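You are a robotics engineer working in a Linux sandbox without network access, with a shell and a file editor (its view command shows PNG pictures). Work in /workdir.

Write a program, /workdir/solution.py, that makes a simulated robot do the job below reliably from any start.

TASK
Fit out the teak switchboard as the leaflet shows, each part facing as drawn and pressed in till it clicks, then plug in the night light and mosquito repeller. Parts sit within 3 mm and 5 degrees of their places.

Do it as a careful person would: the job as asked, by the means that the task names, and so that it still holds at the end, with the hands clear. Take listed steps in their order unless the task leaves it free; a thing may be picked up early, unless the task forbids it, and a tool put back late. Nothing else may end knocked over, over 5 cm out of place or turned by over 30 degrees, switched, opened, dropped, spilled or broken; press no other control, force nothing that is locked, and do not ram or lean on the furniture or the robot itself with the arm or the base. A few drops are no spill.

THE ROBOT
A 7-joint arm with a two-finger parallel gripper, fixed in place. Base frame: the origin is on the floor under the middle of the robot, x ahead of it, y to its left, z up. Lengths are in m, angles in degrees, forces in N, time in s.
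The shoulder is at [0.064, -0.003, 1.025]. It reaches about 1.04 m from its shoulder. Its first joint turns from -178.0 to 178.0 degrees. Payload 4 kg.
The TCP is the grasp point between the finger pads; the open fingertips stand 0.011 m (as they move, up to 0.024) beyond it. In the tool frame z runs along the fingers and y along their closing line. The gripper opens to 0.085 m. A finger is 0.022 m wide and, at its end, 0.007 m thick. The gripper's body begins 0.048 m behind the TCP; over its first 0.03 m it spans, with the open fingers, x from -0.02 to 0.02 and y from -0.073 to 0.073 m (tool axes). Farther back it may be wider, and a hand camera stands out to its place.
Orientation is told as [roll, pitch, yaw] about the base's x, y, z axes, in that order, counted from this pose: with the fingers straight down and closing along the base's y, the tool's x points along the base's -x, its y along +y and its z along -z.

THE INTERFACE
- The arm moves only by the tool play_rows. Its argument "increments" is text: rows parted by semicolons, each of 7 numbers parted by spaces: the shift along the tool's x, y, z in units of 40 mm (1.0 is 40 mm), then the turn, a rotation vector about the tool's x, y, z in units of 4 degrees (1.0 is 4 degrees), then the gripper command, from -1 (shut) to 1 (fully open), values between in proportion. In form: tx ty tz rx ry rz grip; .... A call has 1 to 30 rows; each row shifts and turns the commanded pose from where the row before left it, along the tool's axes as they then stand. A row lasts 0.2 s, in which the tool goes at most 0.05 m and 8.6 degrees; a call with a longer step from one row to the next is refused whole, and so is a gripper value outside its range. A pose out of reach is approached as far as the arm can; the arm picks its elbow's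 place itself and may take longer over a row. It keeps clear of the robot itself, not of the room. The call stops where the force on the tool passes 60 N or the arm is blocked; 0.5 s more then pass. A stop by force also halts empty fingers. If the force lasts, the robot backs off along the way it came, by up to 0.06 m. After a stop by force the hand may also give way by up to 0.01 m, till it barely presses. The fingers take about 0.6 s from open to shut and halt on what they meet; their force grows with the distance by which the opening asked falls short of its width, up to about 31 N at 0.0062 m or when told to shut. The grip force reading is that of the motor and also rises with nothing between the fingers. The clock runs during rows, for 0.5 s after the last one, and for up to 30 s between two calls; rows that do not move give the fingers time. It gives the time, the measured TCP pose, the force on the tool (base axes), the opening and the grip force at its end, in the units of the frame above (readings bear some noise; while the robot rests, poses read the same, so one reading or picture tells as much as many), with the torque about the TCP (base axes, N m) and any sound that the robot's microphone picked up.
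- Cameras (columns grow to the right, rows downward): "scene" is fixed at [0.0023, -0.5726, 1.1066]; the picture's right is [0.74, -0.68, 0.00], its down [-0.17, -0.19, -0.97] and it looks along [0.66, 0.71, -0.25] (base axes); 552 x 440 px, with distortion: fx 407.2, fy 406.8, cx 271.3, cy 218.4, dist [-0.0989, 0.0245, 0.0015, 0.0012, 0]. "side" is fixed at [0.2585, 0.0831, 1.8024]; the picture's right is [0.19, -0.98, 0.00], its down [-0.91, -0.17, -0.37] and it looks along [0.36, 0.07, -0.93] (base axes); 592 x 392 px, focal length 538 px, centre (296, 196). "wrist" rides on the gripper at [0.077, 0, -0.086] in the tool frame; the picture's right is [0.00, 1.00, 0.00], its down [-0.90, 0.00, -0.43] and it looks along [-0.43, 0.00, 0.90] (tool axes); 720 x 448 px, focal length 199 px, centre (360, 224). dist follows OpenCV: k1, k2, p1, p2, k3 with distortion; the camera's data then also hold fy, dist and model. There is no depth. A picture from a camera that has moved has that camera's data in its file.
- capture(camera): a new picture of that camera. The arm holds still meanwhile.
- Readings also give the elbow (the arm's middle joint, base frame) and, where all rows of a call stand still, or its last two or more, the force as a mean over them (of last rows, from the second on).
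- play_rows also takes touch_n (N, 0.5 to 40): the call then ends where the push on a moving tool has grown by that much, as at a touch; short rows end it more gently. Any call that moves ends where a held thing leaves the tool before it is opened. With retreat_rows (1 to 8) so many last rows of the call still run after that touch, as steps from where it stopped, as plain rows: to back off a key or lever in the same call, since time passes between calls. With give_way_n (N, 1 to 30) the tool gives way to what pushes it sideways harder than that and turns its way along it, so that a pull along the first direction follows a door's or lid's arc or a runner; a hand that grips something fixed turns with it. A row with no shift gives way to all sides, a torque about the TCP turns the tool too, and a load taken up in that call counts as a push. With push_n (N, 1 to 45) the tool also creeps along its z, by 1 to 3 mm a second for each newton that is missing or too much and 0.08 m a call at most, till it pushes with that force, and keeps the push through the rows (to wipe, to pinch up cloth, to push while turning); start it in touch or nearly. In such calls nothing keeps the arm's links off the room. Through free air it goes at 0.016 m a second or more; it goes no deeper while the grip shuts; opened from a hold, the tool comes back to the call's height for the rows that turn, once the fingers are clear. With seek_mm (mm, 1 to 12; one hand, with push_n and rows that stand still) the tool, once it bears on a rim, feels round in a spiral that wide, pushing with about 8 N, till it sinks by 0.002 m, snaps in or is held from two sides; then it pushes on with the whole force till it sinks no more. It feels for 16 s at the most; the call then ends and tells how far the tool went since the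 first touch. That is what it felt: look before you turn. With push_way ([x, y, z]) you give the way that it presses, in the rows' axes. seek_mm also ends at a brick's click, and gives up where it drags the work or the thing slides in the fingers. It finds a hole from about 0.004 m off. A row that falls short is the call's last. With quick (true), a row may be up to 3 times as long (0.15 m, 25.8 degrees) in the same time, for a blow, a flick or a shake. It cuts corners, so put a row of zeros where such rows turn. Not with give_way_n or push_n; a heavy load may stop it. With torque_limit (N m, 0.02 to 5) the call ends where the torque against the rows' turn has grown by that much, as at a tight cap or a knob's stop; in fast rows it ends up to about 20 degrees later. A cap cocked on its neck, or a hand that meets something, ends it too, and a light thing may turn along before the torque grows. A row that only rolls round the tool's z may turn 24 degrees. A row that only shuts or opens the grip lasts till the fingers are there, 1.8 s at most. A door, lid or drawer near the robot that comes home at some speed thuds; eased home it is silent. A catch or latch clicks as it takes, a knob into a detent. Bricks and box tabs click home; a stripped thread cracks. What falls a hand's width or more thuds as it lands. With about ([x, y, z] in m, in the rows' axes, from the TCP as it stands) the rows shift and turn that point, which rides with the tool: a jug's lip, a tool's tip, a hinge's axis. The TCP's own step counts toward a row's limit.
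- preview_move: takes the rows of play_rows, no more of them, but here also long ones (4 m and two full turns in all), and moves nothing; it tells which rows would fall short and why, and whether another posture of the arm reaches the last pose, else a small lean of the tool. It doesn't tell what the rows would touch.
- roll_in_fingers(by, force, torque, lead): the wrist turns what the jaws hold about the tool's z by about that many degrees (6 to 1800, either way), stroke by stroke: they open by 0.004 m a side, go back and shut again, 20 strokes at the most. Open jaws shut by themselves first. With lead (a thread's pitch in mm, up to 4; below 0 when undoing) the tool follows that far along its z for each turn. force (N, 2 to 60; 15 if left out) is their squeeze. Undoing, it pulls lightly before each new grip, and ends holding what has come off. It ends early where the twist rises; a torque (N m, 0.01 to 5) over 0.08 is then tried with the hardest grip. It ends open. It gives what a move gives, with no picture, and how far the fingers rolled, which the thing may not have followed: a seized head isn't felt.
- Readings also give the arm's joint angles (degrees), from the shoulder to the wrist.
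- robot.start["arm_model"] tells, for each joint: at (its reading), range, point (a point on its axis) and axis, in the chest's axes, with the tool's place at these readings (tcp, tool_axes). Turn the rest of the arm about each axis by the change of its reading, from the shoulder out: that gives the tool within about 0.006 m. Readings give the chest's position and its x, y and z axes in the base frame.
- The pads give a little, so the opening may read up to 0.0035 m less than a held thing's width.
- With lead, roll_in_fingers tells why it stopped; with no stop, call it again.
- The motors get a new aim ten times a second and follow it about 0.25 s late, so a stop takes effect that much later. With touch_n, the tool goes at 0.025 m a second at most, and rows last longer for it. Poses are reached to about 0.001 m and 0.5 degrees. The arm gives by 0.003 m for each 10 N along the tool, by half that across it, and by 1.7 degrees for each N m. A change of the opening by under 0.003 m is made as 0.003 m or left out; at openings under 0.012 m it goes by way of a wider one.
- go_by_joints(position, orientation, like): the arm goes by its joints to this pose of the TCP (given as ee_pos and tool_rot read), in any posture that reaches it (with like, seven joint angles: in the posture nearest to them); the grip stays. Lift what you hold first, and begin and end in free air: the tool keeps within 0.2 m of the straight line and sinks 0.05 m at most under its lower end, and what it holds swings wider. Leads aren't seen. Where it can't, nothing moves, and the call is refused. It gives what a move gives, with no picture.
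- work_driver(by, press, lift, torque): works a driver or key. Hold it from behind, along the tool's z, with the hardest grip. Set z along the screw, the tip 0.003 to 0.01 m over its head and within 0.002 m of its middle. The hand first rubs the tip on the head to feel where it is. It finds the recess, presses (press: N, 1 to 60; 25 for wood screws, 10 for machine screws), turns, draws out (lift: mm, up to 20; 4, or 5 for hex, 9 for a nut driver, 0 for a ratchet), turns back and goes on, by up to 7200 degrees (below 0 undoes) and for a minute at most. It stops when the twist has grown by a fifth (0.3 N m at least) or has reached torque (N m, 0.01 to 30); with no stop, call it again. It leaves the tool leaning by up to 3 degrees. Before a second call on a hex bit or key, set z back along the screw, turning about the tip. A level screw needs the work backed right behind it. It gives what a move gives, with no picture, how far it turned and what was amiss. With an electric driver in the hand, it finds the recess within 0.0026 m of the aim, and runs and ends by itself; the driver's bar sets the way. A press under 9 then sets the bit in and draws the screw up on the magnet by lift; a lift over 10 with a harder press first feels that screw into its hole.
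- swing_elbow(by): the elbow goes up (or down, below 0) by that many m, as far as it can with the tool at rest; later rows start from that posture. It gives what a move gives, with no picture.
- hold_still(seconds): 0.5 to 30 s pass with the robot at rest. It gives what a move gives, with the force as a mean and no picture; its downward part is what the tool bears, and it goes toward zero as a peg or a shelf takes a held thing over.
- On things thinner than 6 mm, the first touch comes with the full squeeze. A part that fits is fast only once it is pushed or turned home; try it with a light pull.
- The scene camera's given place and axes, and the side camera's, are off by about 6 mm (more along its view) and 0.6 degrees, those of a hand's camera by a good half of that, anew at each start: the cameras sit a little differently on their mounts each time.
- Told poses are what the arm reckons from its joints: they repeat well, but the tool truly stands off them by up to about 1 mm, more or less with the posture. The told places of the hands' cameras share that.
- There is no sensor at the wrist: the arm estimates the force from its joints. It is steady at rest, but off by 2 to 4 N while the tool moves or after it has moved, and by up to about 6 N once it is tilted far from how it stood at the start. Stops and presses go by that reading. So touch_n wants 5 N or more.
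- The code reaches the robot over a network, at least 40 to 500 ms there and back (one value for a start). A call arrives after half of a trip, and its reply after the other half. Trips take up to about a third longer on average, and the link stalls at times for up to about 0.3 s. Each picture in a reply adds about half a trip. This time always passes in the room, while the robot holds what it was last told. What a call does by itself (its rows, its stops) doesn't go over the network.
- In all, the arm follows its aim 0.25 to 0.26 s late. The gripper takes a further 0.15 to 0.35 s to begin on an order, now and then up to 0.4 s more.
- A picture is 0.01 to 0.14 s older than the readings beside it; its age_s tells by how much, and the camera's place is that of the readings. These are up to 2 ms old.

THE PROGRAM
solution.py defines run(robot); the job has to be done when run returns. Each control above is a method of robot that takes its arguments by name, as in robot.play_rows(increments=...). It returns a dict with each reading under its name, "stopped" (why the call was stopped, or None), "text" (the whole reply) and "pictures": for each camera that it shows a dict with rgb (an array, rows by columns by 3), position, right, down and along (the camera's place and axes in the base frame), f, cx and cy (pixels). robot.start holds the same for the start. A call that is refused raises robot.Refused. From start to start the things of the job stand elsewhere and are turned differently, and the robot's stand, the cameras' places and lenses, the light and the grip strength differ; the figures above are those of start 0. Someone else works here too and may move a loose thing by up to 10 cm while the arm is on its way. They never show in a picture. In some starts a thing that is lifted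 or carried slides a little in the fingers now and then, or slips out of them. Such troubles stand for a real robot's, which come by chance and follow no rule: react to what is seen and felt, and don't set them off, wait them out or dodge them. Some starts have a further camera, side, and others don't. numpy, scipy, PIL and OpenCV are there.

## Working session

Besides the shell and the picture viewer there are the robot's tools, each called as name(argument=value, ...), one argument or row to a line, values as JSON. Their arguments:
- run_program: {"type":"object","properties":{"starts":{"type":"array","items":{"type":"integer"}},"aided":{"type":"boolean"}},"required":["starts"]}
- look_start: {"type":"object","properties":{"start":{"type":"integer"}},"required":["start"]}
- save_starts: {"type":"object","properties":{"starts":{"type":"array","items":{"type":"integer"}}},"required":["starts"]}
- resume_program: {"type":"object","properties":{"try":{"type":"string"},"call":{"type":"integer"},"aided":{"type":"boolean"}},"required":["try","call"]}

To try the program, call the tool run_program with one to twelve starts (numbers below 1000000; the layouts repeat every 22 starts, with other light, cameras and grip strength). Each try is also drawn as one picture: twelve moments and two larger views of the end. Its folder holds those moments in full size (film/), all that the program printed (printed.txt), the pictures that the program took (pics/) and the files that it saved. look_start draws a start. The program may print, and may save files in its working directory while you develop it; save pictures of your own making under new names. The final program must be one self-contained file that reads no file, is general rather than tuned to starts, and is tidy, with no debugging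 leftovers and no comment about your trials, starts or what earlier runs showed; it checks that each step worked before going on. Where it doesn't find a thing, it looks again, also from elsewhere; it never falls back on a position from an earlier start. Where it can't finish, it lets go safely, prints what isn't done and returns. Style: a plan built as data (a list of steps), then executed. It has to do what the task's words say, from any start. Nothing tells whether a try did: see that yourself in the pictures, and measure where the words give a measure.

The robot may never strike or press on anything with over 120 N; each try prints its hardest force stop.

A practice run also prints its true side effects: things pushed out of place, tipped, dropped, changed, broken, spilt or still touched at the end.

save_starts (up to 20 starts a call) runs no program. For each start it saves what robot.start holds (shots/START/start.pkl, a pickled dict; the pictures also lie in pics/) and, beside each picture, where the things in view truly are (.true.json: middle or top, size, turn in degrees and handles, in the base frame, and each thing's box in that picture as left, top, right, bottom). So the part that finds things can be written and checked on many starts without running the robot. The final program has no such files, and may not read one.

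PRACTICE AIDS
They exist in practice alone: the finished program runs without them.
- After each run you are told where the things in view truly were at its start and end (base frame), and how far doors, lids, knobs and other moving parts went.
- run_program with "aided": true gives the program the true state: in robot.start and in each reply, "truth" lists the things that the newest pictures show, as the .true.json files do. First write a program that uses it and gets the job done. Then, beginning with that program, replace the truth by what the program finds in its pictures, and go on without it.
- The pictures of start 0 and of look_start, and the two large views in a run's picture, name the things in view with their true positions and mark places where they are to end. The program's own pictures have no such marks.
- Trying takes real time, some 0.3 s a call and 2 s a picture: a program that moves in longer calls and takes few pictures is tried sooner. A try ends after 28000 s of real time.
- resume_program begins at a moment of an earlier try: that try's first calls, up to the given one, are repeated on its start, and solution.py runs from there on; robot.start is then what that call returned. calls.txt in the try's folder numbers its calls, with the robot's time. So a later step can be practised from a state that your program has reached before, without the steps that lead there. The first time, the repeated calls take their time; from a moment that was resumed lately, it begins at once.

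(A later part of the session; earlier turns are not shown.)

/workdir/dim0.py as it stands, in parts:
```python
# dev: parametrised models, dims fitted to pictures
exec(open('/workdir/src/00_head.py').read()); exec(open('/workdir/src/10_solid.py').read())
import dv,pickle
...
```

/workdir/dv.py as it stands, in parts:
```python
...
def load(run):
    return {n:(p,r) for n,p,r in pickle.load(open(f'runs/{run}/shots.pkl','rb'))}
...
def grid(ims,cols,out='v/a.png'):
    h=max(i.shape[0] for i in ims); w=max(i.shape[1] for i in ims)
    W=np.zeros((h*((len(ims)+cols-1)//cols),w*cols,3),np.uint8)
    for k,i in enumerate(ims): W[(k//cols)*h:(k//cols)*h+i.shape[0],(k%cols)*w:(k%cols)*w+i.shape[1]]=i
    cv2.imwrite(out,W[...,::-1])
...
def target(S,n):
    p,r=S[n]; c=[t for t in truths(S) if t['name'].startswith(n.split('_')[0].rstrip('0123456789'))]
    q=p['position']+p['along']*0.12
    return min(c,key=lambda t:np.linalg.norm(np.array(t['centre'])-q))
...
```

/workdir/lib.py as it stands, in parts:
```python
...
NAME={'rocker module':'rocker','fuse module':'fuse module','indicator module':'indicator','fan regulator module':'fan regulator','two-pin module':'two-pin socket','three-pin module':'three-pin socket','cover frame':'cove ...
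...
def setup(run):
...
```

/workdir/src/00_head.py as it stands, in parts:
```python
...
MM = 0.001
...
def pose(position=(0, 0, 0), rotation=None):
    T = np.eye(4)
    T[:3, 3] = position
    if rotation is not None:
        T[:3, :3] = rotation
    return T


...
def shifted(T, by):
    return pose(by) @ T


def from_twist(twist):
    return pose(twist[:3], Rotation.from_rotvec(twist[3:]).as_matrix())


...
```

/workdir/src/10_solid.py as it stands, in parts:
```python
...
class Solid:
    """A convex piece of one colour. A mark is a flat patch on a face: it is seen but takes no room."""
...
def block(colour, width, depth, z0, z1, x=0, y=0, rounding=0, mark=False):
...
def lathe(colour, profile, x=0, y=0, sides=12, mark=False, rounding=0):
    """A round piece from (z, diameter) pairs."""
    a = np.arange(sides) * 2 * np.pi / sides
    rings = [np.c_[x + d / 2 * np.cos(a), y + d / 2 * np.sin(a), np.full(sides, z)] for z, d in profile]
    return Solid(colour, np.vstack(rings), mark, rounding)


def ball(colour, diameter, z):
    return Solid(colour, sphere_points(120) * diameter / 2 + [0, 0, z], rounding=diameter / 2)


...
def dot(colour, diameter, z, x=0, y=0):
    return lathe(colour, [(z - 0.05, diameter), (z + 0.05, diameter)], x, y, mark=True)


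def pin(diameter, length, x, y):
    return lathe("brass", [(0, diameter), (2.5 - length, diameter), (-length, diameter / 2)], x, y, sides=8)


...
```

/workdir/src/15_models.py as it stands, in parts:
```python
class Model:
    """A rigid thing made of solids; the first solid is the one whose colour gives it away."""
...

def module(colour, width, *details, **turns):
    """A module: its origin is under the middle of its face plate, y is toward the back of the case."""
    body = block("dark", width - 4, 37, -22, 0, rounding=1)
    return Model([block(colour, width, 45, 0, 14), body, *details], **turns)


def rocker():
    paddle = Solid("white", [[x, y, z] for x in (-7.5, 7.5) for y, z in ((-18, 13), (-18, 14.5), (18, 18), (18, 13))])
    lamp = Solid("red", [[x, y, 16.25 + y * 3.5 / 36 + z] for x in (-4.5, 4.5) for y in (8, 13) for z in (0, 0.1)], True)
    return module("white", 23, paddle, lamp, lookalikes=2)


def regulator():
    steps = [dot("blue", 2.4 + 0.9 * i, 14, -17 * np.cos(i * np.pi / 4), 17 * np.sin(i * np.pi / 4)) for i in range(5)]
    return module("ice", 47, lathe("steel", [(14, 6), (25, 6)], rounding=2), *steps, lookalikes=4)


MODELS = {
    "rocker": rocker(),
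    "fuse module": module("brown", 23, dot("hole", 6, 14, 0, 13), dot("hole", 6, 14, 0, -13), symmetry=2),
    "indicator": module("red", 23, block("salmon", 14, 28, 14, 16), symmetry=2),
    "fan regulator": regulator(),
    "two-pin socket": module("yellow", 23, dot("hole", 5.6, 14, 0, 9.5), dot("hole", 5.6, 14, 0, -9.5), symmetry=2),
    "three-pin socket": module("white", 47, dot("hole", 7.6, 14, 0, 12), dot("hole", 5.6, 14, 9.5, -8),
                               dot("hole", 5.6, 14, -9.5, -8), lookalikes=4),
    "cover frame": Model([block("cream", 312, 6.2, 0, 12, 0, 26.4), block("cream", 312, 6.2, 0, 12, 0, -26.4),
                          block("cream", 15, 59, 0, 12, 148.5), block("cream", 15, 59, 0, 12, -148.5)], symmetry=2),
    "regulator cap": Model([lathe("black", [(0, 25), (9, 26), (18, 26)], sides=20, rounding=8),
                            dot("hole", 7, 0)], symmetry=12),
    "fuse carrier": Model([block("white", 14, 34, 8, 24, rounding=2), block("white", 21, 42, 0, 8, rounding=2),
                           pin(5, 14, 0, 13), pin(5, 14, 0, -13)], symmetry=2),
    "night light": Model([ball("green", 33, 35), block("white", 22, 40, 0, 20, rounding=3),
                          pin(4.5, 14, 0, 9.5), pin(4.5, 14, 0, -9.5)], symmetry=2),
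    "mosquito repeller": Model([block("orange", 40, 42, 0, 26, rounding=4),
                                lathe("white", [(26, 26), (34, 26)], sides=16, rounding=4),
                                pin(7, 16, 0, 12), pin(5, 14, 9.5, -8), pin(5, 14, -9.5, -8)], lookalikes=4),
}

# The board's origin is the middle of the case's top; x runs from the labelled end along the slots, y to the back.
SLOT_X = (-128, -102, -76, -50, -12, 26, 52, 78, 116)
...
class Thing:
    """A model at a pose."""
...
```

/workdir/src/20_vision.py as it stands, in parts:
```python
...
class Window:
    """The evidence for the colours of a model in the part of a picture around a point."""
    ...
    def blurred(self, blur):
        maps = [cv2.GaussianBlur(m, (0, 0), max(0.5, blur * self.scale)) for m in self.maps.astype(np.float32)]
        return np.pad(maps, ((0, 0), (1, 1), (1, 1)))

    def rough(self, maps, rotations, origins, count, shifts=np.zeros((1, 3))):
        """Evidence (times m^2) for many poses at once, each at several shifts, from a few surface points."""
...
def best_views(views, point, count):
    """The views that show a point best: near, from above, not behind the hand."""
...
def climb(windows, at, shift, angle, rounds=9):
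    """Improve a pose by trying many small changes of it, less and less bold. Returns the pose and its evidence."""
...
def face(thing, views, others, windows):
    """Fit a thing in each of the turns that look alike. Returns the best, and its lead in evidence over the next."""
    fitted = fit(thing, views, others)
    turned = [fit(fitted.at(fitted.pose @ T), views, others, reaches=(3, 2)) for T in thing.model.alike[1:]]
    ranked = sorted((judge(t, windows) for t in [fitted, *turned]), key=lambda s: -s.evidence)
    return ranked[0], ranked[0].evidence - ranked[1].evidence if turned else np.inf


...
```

View /workdir/v/a.png

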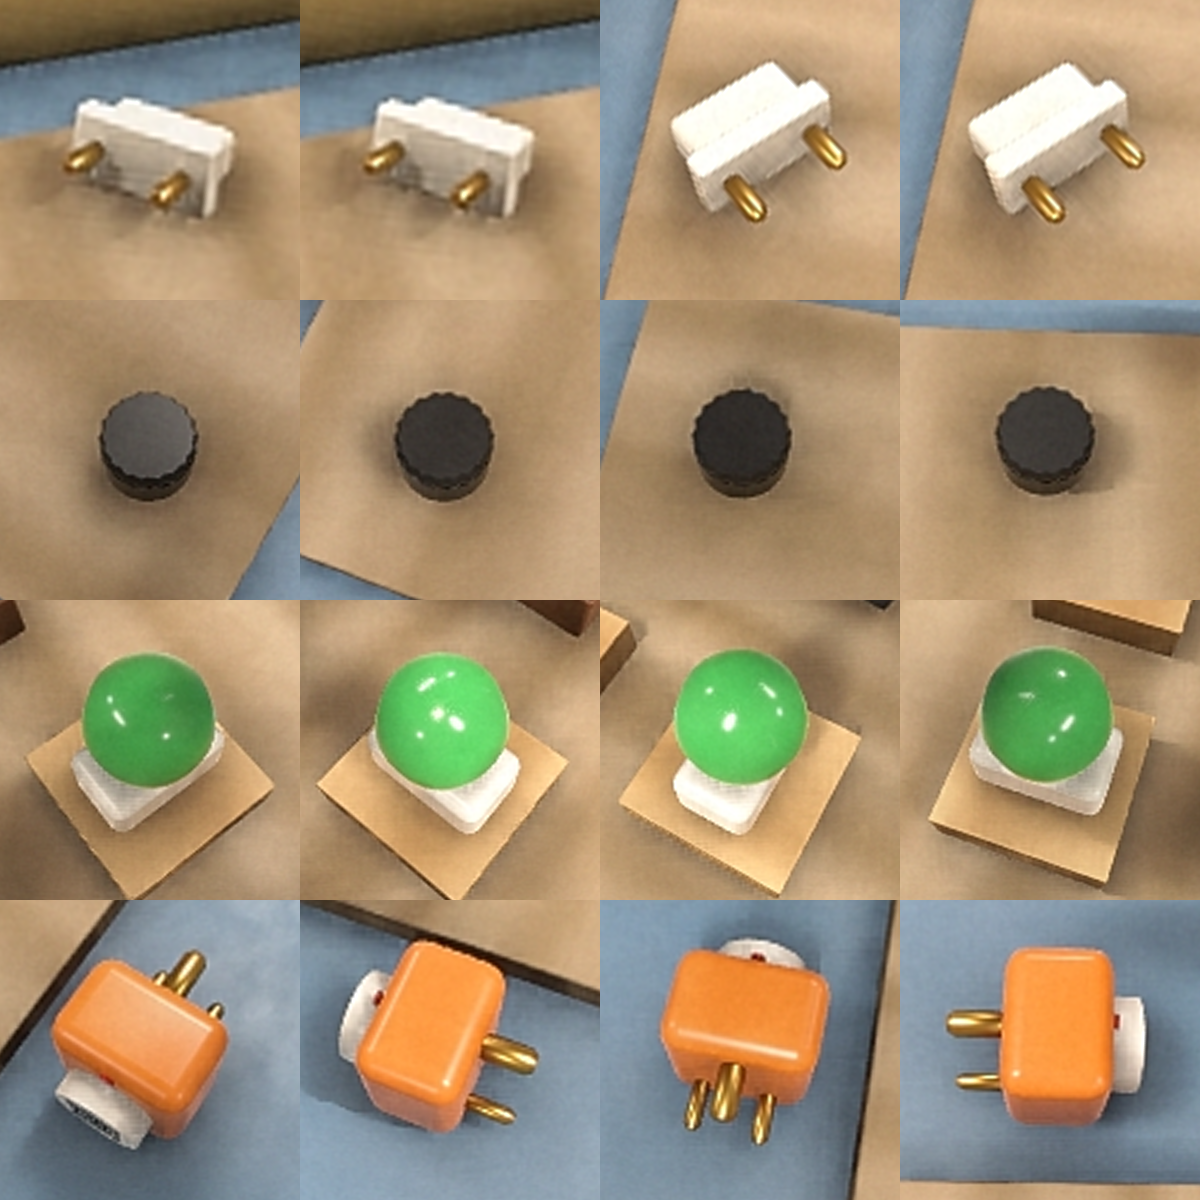

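```bash
cd /workdir && cat > dim2.py <<'EOF'
from lib import *
import importlib.util
D={}; exec(open('dim0.py').read(),D)
from scipy.optimize import least_squares
def mod(colour,d,*det): return [block(colour,d['w'],d['l'],0,d['h'],rounding=0.5),block('dark',d['bw'],d['bl'],-d['bh'],0,rounding=1),*det]
def rk(d):
    paddle=Solid("white",[[x,y,z] for x in(-d['pw'],d['pw']) for y,z in((-d['pl'],12),(-d['pl'],d['z0']),(d['pl'],d['z1']),(d['pl'],12))])
    lamp=Solid("red",[[x,y,(d['z0']+d['z1'])/2+y*(d['z1']-d['z0'])/2/d['pl']+z] for x in(-d['lw'],d['lw']) for y in(d['l0'],d['l1']) for z in(0,0.1)],True)
    return mod('white',d,paddle,lamp)
M=dict(w=23,l=45,h=14,bw=19,bl=37,bh=22)
P={'rocker':(rk,dict(M,pw=7.5,pl=18,z0=14.5,z1=18,lw=4.5,l0=8,l1=13)),
 'fuse module':(lambda d:mod('brown',d,dot('hole',d['d'],d['h'],0,d['y']),dot('hole',d['d'],d['h'],0,-d['y'])),dict(M,d=6,y=13)),
 'indicator':(lambda d:mod('red',d,block('salmon',d['iw'],d['il'],d['h'],d['ih'])),dict(M,iw=14,il=28,ih=16)),
 'fan regulator':(lambda d:mod('ice',d,lathe('steel',[(d['h'],d['sd']),(d['sh'],d['sd'])]),*[dot('blue',d['d0']+d['dd']*i,d['h'],-d['r']*np.cos(np.radians(d['a0']+d['da']*i)),d['r']*np.sin(np.radians(d['a0']+d['da']*i))) for i in range(5)]),dict(M,w=47,bw=43,sd=6,sh=25,d0=2,dd=1,r=17,a0=5,da=42)),
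 'two-pin socket':(lambda d:mod('yellow',d,dot('hole',d['d'],d['h'],0,d['y']),dot('hole',d['d'],d['h'],0,-d['y'])),dict(M,d=5.6,y=9.5)),
 'three-pin socket':(lambda d:mod('white',d,dot('hole',d['d1'],d['h'],0,d['y1']),dot('hole',d['d'],d['h'],d['x'],d['y']),dot('hole',d['d'],d['h'],-d['x'],d['y'])),dict(M,w=47,bw=43,d1=7.6,y1=12,d=5.6,x=9.5,y=-8)),
 'regulator cap':(lambda d:[lathe('black',[(0,d['d0']),(d['h'],d['d1'])],sides=24)],dict(d0=25,d1=26,h=18)),
 'fuse carrier':(lambda d:[block('white',d['w'],d['l'],d['h0'],d['h'],rounding=2),block('white',d['bw'],d['bl'],0,d['h0'],rounding=1.5),pin(d['d'],d['pl'],0,d['y']),pin(d['d'],d['pl'],0,-d['y'])],dict(w=14,l=34,h0=8,h=24,bw=21,bl=42,d=5,pl=14,y=13)),
 'night light':(lambda d:[ball('green',d['D'],d['z']),block('white',d['w'],d['l'],0,d['h'],rounding=3),pin(d['d'],d['pl'],0,d['y']),pin(d['d'],d['pl'],0,-d['y'])],dict(D=33,z=35,w=22,l=40,h=20,d=4.5,pl=14,y=9.5)),
 'mosquito repeller':(lambda d:[block('orange',d['w'],d['l'],0,d['h'],rounding=4),lathe('white',[(d['h'],d['D']),(d['H'],d['D'])],sides=16,y=d['Y']),pin(d['d1'],d['l1'],0,d['y1']),pin(d['d'],d['pl'],d['x'],d['y']),pin(d['d'],d['pl'],-d['x'],d['y'])],dict(w=40,l=42,h=26,D=26,H=34,Y=0,d1=7,l1=16,y1=12,d=5,pl=14,x=9.5,y=-8))}
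def instances(name):
    out=[]
    for run,(V,T,known,H) in R.items():
        S=dv.load(run)
        for g in sorted({n.split('_')[0] for n in S if '_' in n}):
            vs=[V[n] for n in V if n.startswith(g+'_')]; t=dv.target(S,[n for n in V if n.startswith(g+'_')][0])
            if NAME[t['name']]!=name: continue
            vs+=best_views([v for n,v in V.items() if '_' not in n],np.array(t['centre']),2)
            wins=[Window(v,MODELS[name],np.array(t['centre']),known,0.02) for v in vs]
            ok=abs(np.degrees(np.arccos(ANY_TURN[:,2,2]))-t['tilt'])<15; Rs=ANY_TURN[ok]; org=np.array(t['centre'])-Rs@MODELS[name].middle
            sc=sum(w.rough(w.blurred(2*MM),Rs,org,160)[:,0] for w in wins)
            c=[climb(wins,pose(org[k],Rs[k]),2*MM,8) for k in np.argsort(-sc)[:6]]; at=max(c,key=lambda s:s[1])[0]
            th=face(Thing(name,MODELS[name],at),vs,known,wins)[0].thing
            print(run,g,(th.middle-t['centre']).round(4),t['tilt'],round(np.degrees(np.arccos(th.pose[2,2]))))
            dvs=[]
            for v in vs:
                w=D['V'].__new__(D['V']); w.img=v.rgb; w.f=v.focal; w.c=v.centre; w.T=v.camera; w.off=0; dvs.append(w)
            out.append([th.pose,dvs])
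    return out
R={r:setup(r) for r in ['006_start11','006_start8']}
ims=[]
for name in P:
    if not any(name.startswith(a) for a in sys.argv[1:]): continue
    fn,d0=P[name]; d=dict(d0); I=instances(name); free=list(d)
    offs=[[np.zeros(3) for v in vs] for T,vs in I]
    for L in (3,3,2,2,2):
        sol=fn(d); s2=[fn({**d,k:d[k]+0.2}) for k in free]; items=[]
        for i,(T,vs) in enumerate(I):
            for j,v in enumerate(vs):
                o=D['outline'](sol,T,v,1.5)
                if len(o)==0: continue
                o=D['search'](v,o,L); p=D['pts'](sol,o); items.append((i,v,o,p,np.array([(D['pts'](s,o)-p)/0.2 for s in s2])))
        n=len(free)
        def f(x):
            r=[D['res'](p+np.tensordot(x[:n],dp,1),shifted(I[i][0]@from_twist(x[n+6*i:n+6*i+6]*1e-3),1e-3*x[n+6*len(I)+3*m:n+6*len(I)+3*m+3]),v,o) for m,(i,v,o,p,dp) in enumerate(items)]
            return np.r_[np.concatenate(r),[(d[k]+x[a]-d0[k])*0.3 for a,k in enumerate(free)],x[n:n+6*len(I)]*0.01,x[n+6*len(I):]*1.5]
        r=least_squares(f,np.zeros(n+6*len(I)+3*len(items)),loss='cauchy',f_scale=L/4,max_nfev=8); x=r.x
        for a,k in enumerate(free): d[k]+=x[a]
        for i in range(len(I)): I[i][0]=I[i][0]@from_twist(x[n+6*i:n+6*i+6]*1e-3)
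    print(name,np.median(abs(r.fun)).round(2),{k:round(float(v),1) for k,v in d.items()})
    for T,vs in I[:8]:
        for v in vs[:4] if len(I)<3 else vs[:1]: ims.append(D['draw'](fn(d),T,v,50,3,MODELS[name].middle))
dv.grid(ims,4)
EOF
time python3 dim2.py rock fan
```

```text
006_start11 rocker0 [ 0.0008 -0.0015  0.0009] 90 84
006_start11 rocker1 [-0.0001 -0.0013  0.001 ] 90 82
006_start11 rocker2 [ 0.0001 -0.001   0.0001] 0 1
006_start11 rocker3 [-0.0001 -0.0009  0.0005] 96 93
006_start8 rocker0 [ 0.0003 -0.0009  0.0004] 90 84
006_start8 rocker1 [ 0.0008 -0.0008  0.0013] 90 84
006_start8 rocker2 [ 0.001  -0.0003 -0.0002] 0 1
006_start8 rocker3 [0.0011 0.     0.0007] 90 82
rocker 0.18 {'w': 22.8, 'l': 44.8, 'h': 15.0, 'bw': 19.6, 'bl': 37.9, 'bh': 20.5, 'pw': 7.6, 'pl': 17.4, 'z0': 16.4, 'z1': 19.5, 'lw': 4.9, 'l0': 8.7, 'l1': 14.0}
006_start11 fan6 [ 0.0002 -0.0012  0.0002] 0 0
006_start8 fan6 [ 0.0011 -0.0003  0.0004] 0 1
fan regulator 0.11 {'w': 46.4, 'l': 44.4, 'h': 16.3, 'bw': 43.6, 'bl': 37.4, 'bh': 18.9, 'sd': 5.9, 'sh': 25.1, 'd0': 1.6, 'dd': 1.0, 'r': 18.0, 'a0': 10.0, 'da': 40.0}
real	1m17.065s
user	1m38.303s
sys	0m2.829s
```

View /workdir/v/a.png

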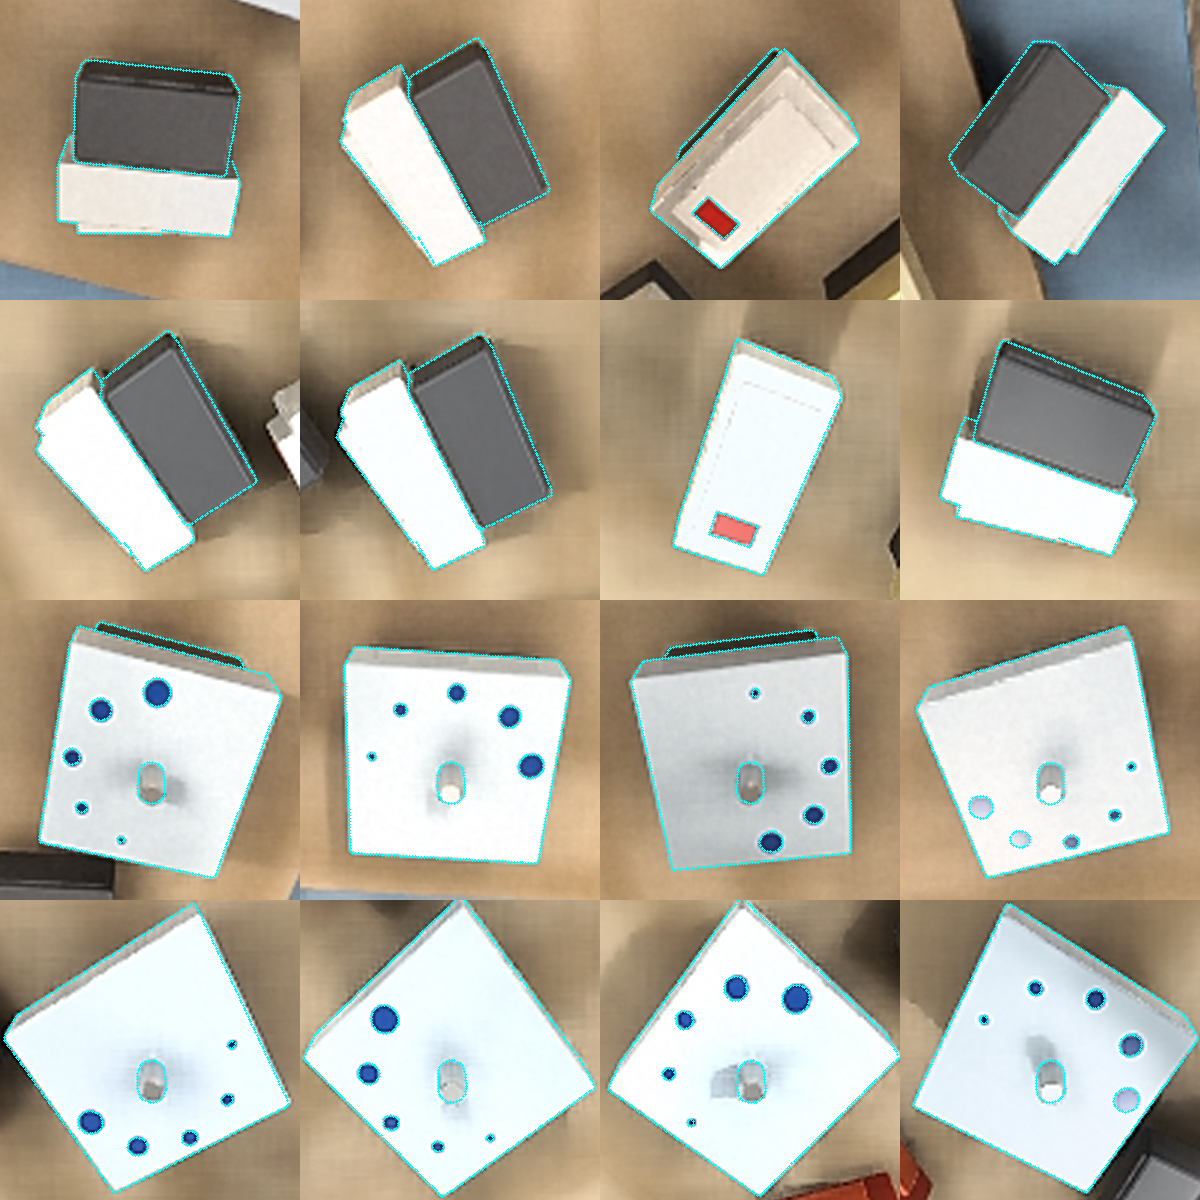

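```bash
cd /workdir && sed -i 's/^M=dict(w=23,l=45,h=14,bw=19,bl=37,bh=22)/M=dict(w=23,l=45,h=16,bw=20,bl=38,bh=20)/' dim2.py && sed -i 's/body = block("dark", width - 4, 37, -22, 0, rounding=1)/body = block("dark", width - 3, 38, -20, 0, rounding=1)/; s/block(colour, width, 45, 0, 14)/block(colour, width, 45, 0, 16)/' src/15_models.py && sed -i 's/dot("hole", \([0-9.]*\), 14/dot("hole", \1, 16/g; s/block("salmon", 14, 28, 14, 16)/block("salmon", 14, 28, 16, 18)/' src/15_models.py && sed -i 's/ih=16/ih=18/' dim2.py && export OMP_NUM_THREADS=1 OPENBLAS_NUM_THREADS=1 && (time python3 dim2.py 'fuse m' indi two three; cp v/a.png v/b.png) && time python3 dim2.py 'fuse c' regu night mosq
```

```text
006_start11 fuse4 [-0.     -0.0015  0.0001] 85 86
006_start8 fuse4 [ 0.0005 -0.0003  0.0004] 85 87
fuse module 0.18 {'w': 22.9, 'l': 44.8, 'h': 15.6, 'bw': 20.8, 'bl': 37.7, 'bh': 19.4, 'd': 7.0, 'y': 13.0}
006_start11 indicator5 [ 0.0004 -0.0014  0.0005] 0 1
006_start8 indicator5 [ 0.0002 -0.0008 -0.0004] 85 86
indicator 0.21 {'w': 22.6, 'l': 44.3, 'h': 15.4, 'bw': 19.5, 'bl': 37.6, 'bh': 20.0, 'iw': 13.2, 'il': 27.5, 'ih': 17.4}
006_start11 two-pin7 [-0.0001 -0.001   0.0007] 0 1
006_start8 two-pin7 [0.0004 0.0002 0.0005] 0 1
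two-pin socket 0.09 {'w': 22.9, 'l': 44.9, 'h': 16.0, 'bw': 19.6, 'bl': 37.5, 'bh': 19.3, 'd': 5.7, 'y': 9.4}
006_start11 three-pin8 [-0.0001 -0.0011  0.0003] 0 1
006_start8 three-pin8 [0.001  0.0003 0.0004] 0 0
three-pin socket 0.09 {'w': 47.1, 'l': 45.2, 'h': 15.8, 'bw': 33.5, 'bl': 25.8, 'bh': 35.8, 'd1': 7.7, 'y1': 12.5, 'd': 5.6, 'x': 9.5, 'y': -8.5}
006_start11 regulator10 [ 0.     -0.0009 -0.0012] 0 1
006_start8 regulator10 [ 0.0003 -0.0003 -0.001 ] 0 2
regulator cap 0.14 {'d0': 25.7, 'd1': 26.0, 'h': 17.5}
006_start11 porcelain9 [ 0.0005 -0.0014  0.0004] 102 103
006_start8 porcelain9 [0.001  0.0006 0.0007] 102 102
fuse carrier 0.19 {'w': 13.6, 'l': 35.4, 'h0': 7.5, 'h': 23.4, 'bw': 20.0, 'bl': 41.7, 'd': 4.1, 'pl': 14.3, 'y': 12.9}
006_start11 night11 [ 0.0001 -0.0016  0.0004] 0 1
006_start8 night11 [ 0.0006 -0.0007  0.0012] 83 83
night light 0.22 {'D': 32.7, 'z': 35.4, 'w': 23.5, 'l': 39.7, 'h': 19.5, 'd': 1.8, 'pl': 13.4, 'y': 9.5}
006_start11 mosquito12 [ 0.0001 -0.0005  0.0003] 90 91
006_start8 mosquito12 [ 0.0004 -0.0013 -0.0002] 90 90
mosquito repeller 0.29 {'w': 39.1, 'l': 40.7, 'h': 27.6, 'D': 26.1, 'H': 35.8, 'Y': -0.3, 'd1': 5.9, 'l1': 13.9, 'y1': 12.4, 'd': 2.4, 'pl': 13.6, 'x': 9.5, 'y': -8.6}
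real	0m47.254s
user	0m44.168s
sys	0m2.989s

real	0m44.526s
user	0m41.308s
sys	0m2.963s
```

View /workdir/v/b.png

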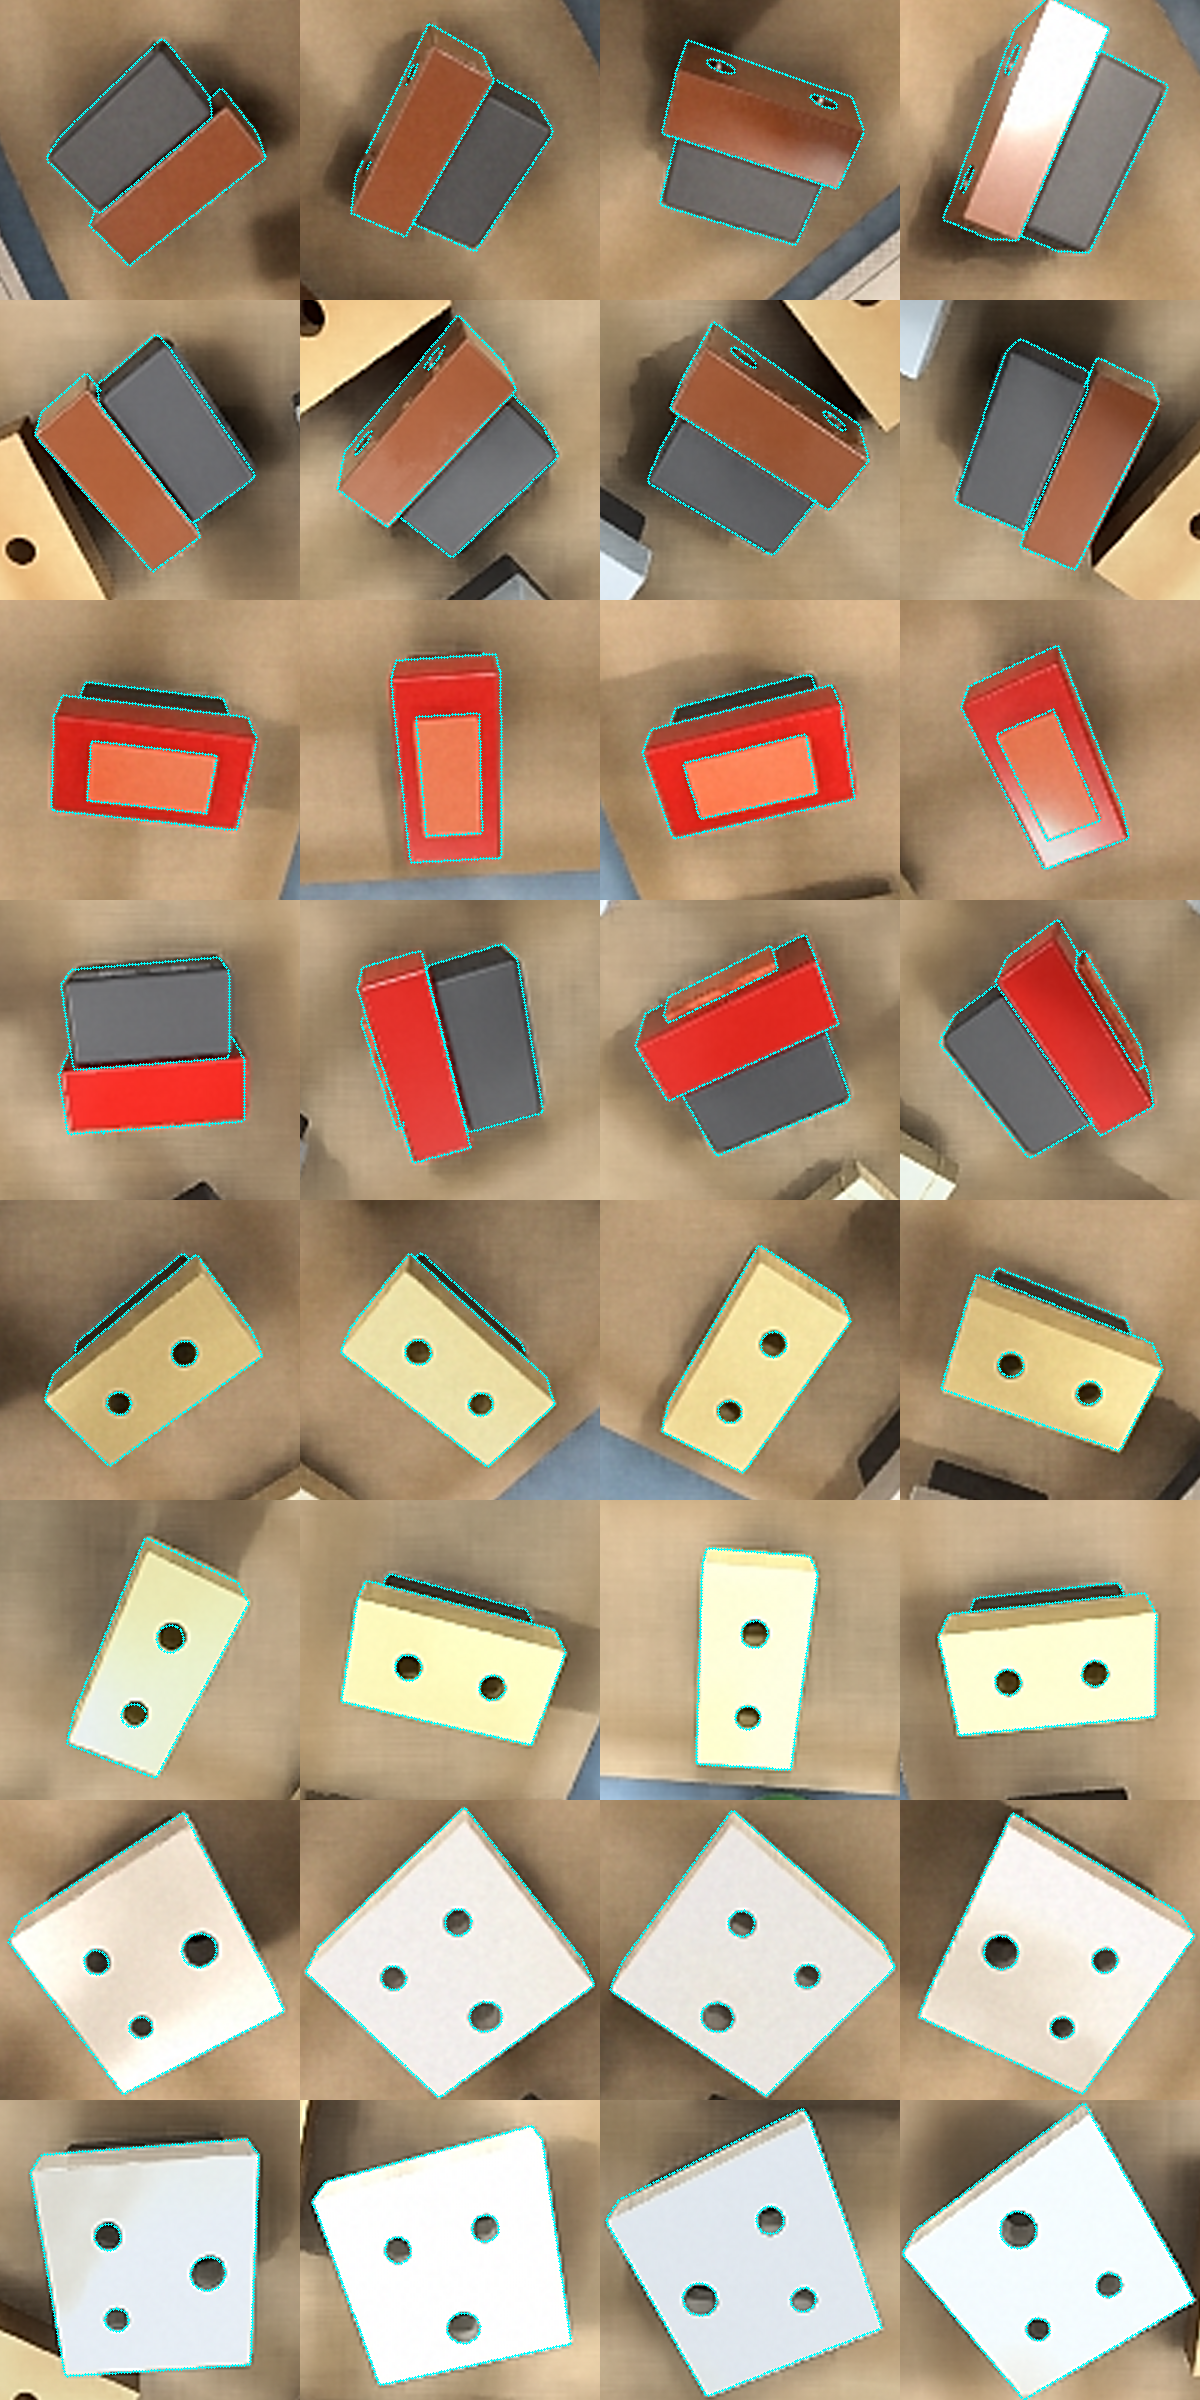

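View /workdir/v/a.png

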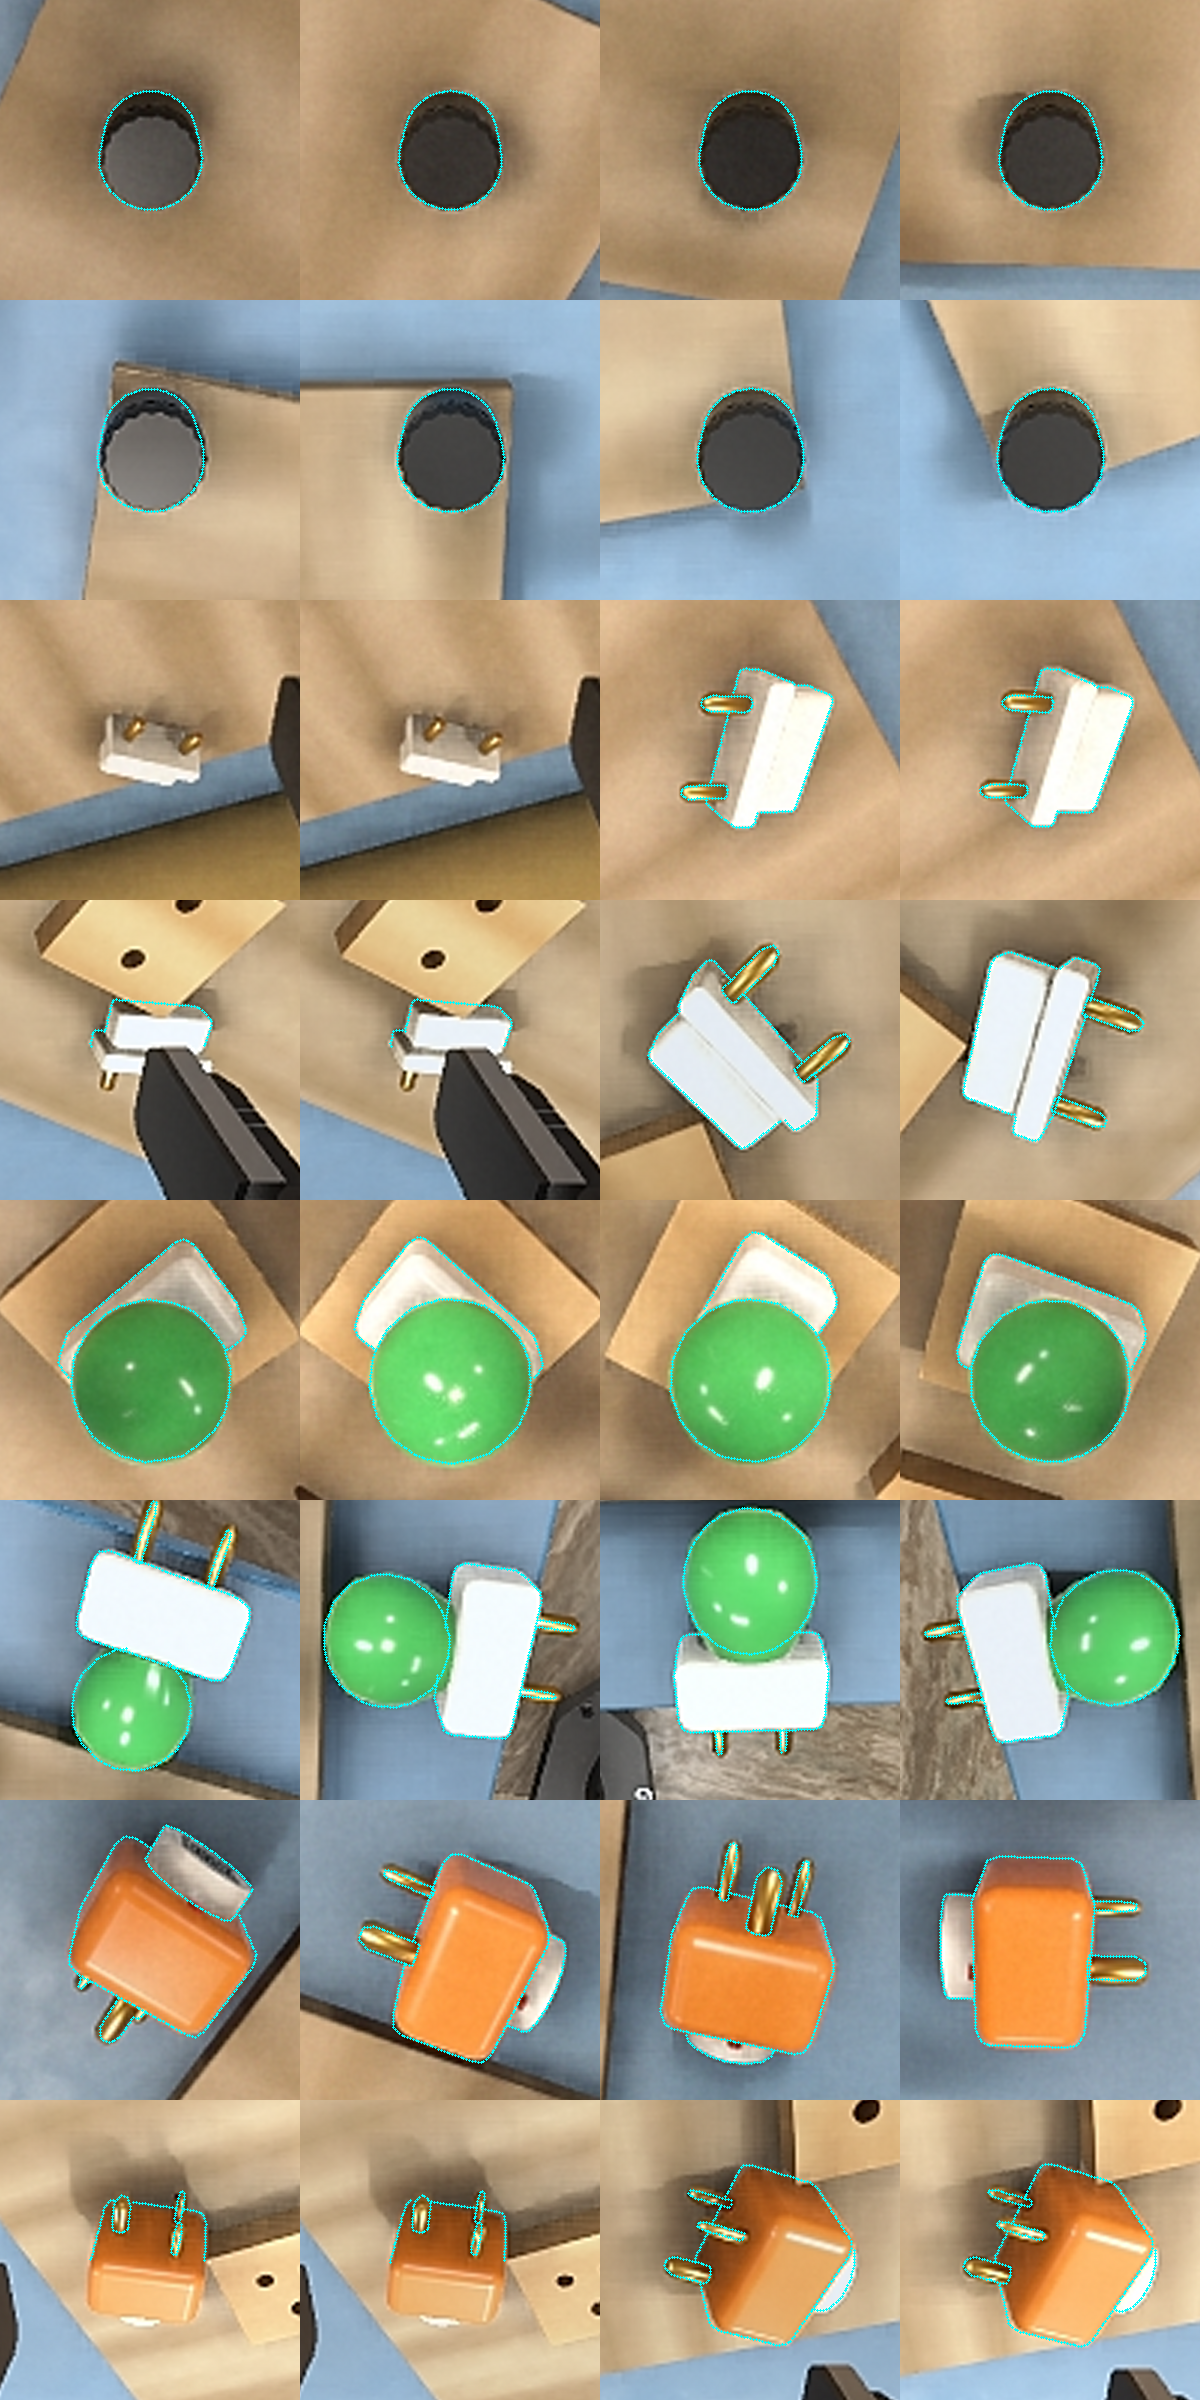

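```bash
cd /workdir && python3 - <<'EOF'
s=open('src/15_models.py').read()
a=s.index('def module('); b=s.index("# The board's origin")
s=s[:a]+'''def module(colour, width, *details, **turns):
    """A module: its origin is under the middle of its face plate, y is toward the back of the case."""
    body = block("dark", width - 3, 38, -20, 0, rounding=1)
    return Model([block(colour, width, 45, 0, 16, rounding=0.6), body, *details], **turns)


def rocker():
    paddle = [[x, y, z] for x in (-7.6, 7.6) for y in (-17.4, 17.4) for z in (15, 18.3 + 0.09 * y)]
    lamp = [[x, y, z + 0.09 * y] for x in (-4.9, 4.9) for y in (8.7, 14) for z in (18.3, 18.4)]
    return module("white", 23, Solid("white", paddle), Solid("red", lamp, mark=True), lookalikes=2)


def regulator():
    angles = np.radians(np.arange(10, 171, 40))
    steps = [dot("blue", 1.8 + i, 16, -18 * np.cos(a), 18 * np.sin(a)) for i, a in enumerate(angles)]
    return module("ice", 47, lathe("steel", [(16, 6), (25, 6), (27, 3)], rounding=2), *steps, lookalikes=4)


MODELS = {
    "rocker": rocker(),
    "fuse module": module("brown", 23, dot("hole", 7, 16, 0, 13), dot("hole", 7, 16, 0, -13), symmetry=2),
    "indicator": module("red", 23, block("salmon", 13.5, 28, 16, 18), symmetry=2),
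    "fan regulator": regulator(),
    "two-pin socket": module("yellow", 23, dot("hole", 5.8, 16, 0, 9.5), dot("hole", 5.8, 16, 0, -9.5), symmetry=2),
    "three-pin socket": module("white", 47, dot("hole", 7.8, 16, 0, 12.5), dot("hole", 5.8, 16, 9.5, -8.5),
                               dot("hole", 5.8, 16, -9.5, -8.5), lookalikes=4),
    "cover frame": Model([block("cream", 312, 6.2, 0, 12, 0, 26.4), block("cream", 312, 6.2, 0, 12, 0, -26.4),
                          block("cream", 15, 59, 0, 12, 148.5), block("cream", 15, 59, 0, 12, -148.5)], symmetry=2),
    "regulator cap": Model([lathe("black", [(0, 26), (18, 26)], sides=24, rounding=8), dot("hole", 7, 0)], symmetry=12),
    "fuse carrier": Model([block("white", 14, 36, 4, 24, rounding=2), block("white", 20.6, 42, 0, 8, rounding=1.5),
                           pin(5.5, 0, 13), pin(5.5, 0, -13)], symmetry=2),
    "night light": Model([ball("green", 33, 35.5), block("white", 24, 40, 0, 20, rounding=3),
                          pin(4.6, 0, 9.5), pin(4.6, 0, -9.5)], symmetry=2),
    "mosquito repeller": Model([block("orange", 40, 42, 0, 28, rounding=4),
                                lathe("white", [(28, 26), (36, 26)], sides=16, rounding=4), dot("dark", 16, 36),
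                                pin(6.6, 0, 12.5), pin(4.6, 9.5, -8.5), pin(4.6, -9.5, -8.5)], lookalikes=4),
}

'''+s[b:]
open('src/15_models.py','w').write(s)
s=open('src/10_solid.py').read()
s=s.replace('''def pin(diameter, length, x, y):
    return lathe("brass", [(0, diameter), (2.5 - length, diameter), (-length, diameter / 2)], x, y, sides=8)''','''def pin(diameter, x, y):
    return lathe("brass", [(0, diameter), (-11.5, diameter), (-14, diameter / 2)], x, y, sides=8)''')
open('src/10_solid.py','w').write(s)
EOF
cat > gt.py <<'EOF'
from lib import *
from multiprocessing import Pool
def one(run):
    V,T,known,H=setup(run); out=[]; views=[v for n,v in V.items() if n!='top']
    for t in T:
        name=NAME.get(t['name'])
        if name in(None,'cover frame'): continue
        c=np.array(t['centre']); vs=best_views(views,c,4)
        wins=[Window(v,MODELS[name],c,known,0.02) for v in vs]
        ok=abs(np.degrees(np.arccos(ANY_TURN[:,2,2]))-t['tilt'])<15; Rs=ANY_TURN[ok]; org=c-Rs@MODELS[name].middle
        sc=sum(w.rough(w.blurred(2*MM),Rs,org,160)[:,0] for w in wins)
        cc=[climb(wins,pose(org[k],Rs[k]),1*MM,8,6) for k in np.argsort(-sc)[:6]]; at=max(cc,key=lambda s:s[1])[0]
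        s,lead=face(Thing(name,MODELS[name],at),vs,known,wins); th=s.thing
        d=(th.middle-c)*1e3; tl=np.degrees(np.arccos(th.pose[2,2]))
        good=np.linalg.norm(d)<2.5 and abs(tl-t['tilt'])<7
        if not good: print(run,name,d.round(1),t['tilt'],round(tl),round(s.match,2))
        out.append((name,th.pose,good,t))
    return run,out
if __name__=='__main__':
    with Pool(2) as p: G=dict(p.map(one,['006_start11','006_start8']+[f'009_start{s}' for s in range(22,33)]))
    pickle.dump(G,open('gt.pkl','wb'))
EOF
export OMP_NUM_THREADS=1 OPENBLAS_NUM_THREADS=1; time python3 gt.py
```

```text
009_start29 fuse carrier [ 0.2 -0.4  1.2] 102 89 1.87
009_start23 rocker [-1.   0.4  2.6] 90 92 3.0
009_start23 rocker [3.  1.  0.4] 90 90 2.3
009_start23 rocker [ 4.9 -0.2 -0.2] 81 81 2.82
009_start23 indicator [ 1.   2.9 -2.1] 85 84 1.82
009_start23 two-pin socket [ 2.2  1.2 -0.3] 85 85 1.29
009_start23 regulator cap [ 3.2  0.6 -0.9] 0 10 1.19
009_start23 mosquito repeller [ 3.1 -0.7 -2.9] 90 82 1.93
009_start25 rocker [-0.7 -3.   1.7] 90 89 2.3
009_start25 rocker [ 1.6 -2.4  1.5] 90 90 2.56
009_start25 rocker [-3.1 -1.   1.5] 90 88 2.4
009_start25 indicator [-1.9 -1.7  2.5] 85 84 2.18
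009_start25 two-pin socket [-1.4 -0.8  2.3] 85 84 0.89
009_start25 fuse carrier [-1.5 -3.   0.9] 102 98 0.86
009_start25 regulator cap [-4.5  1.2  3.2] 0 7 0.98
009_start25 mosquito repeller [-3.3 -0.9  2. ] 90 88 1.02
009_start30 fuse carrier [-0.6  0.3  0.9] 102 94 1.66
009_start30 regulator cap [-1.   0.1 -1.8] 0 10 0.98
009_start30 mosquito repeller [ 0.3 -1.9 -2.6] 90 89 1.48
009_start31 rocker [2.5 0.8 0.4] 0 1 1.43
009_start31 rocker [3.2 1.7 0.8] 90 88 2.31
009_start31 two-pin socket [3.7 0.4 0.7] 64 58 2.5
009_start31 regulator cap [ 3.3  0.6 -0.1] 0 9 1.37
009_start31 night light [ 3.2 -0.1 -0.7] 0 5 1.28
009_start31 mosquito repeller [ 4.3 -0.3 -1.7] 90 88 1.47
real	1m12.508s
user	2m14.104s
sys	0m2.293s
```

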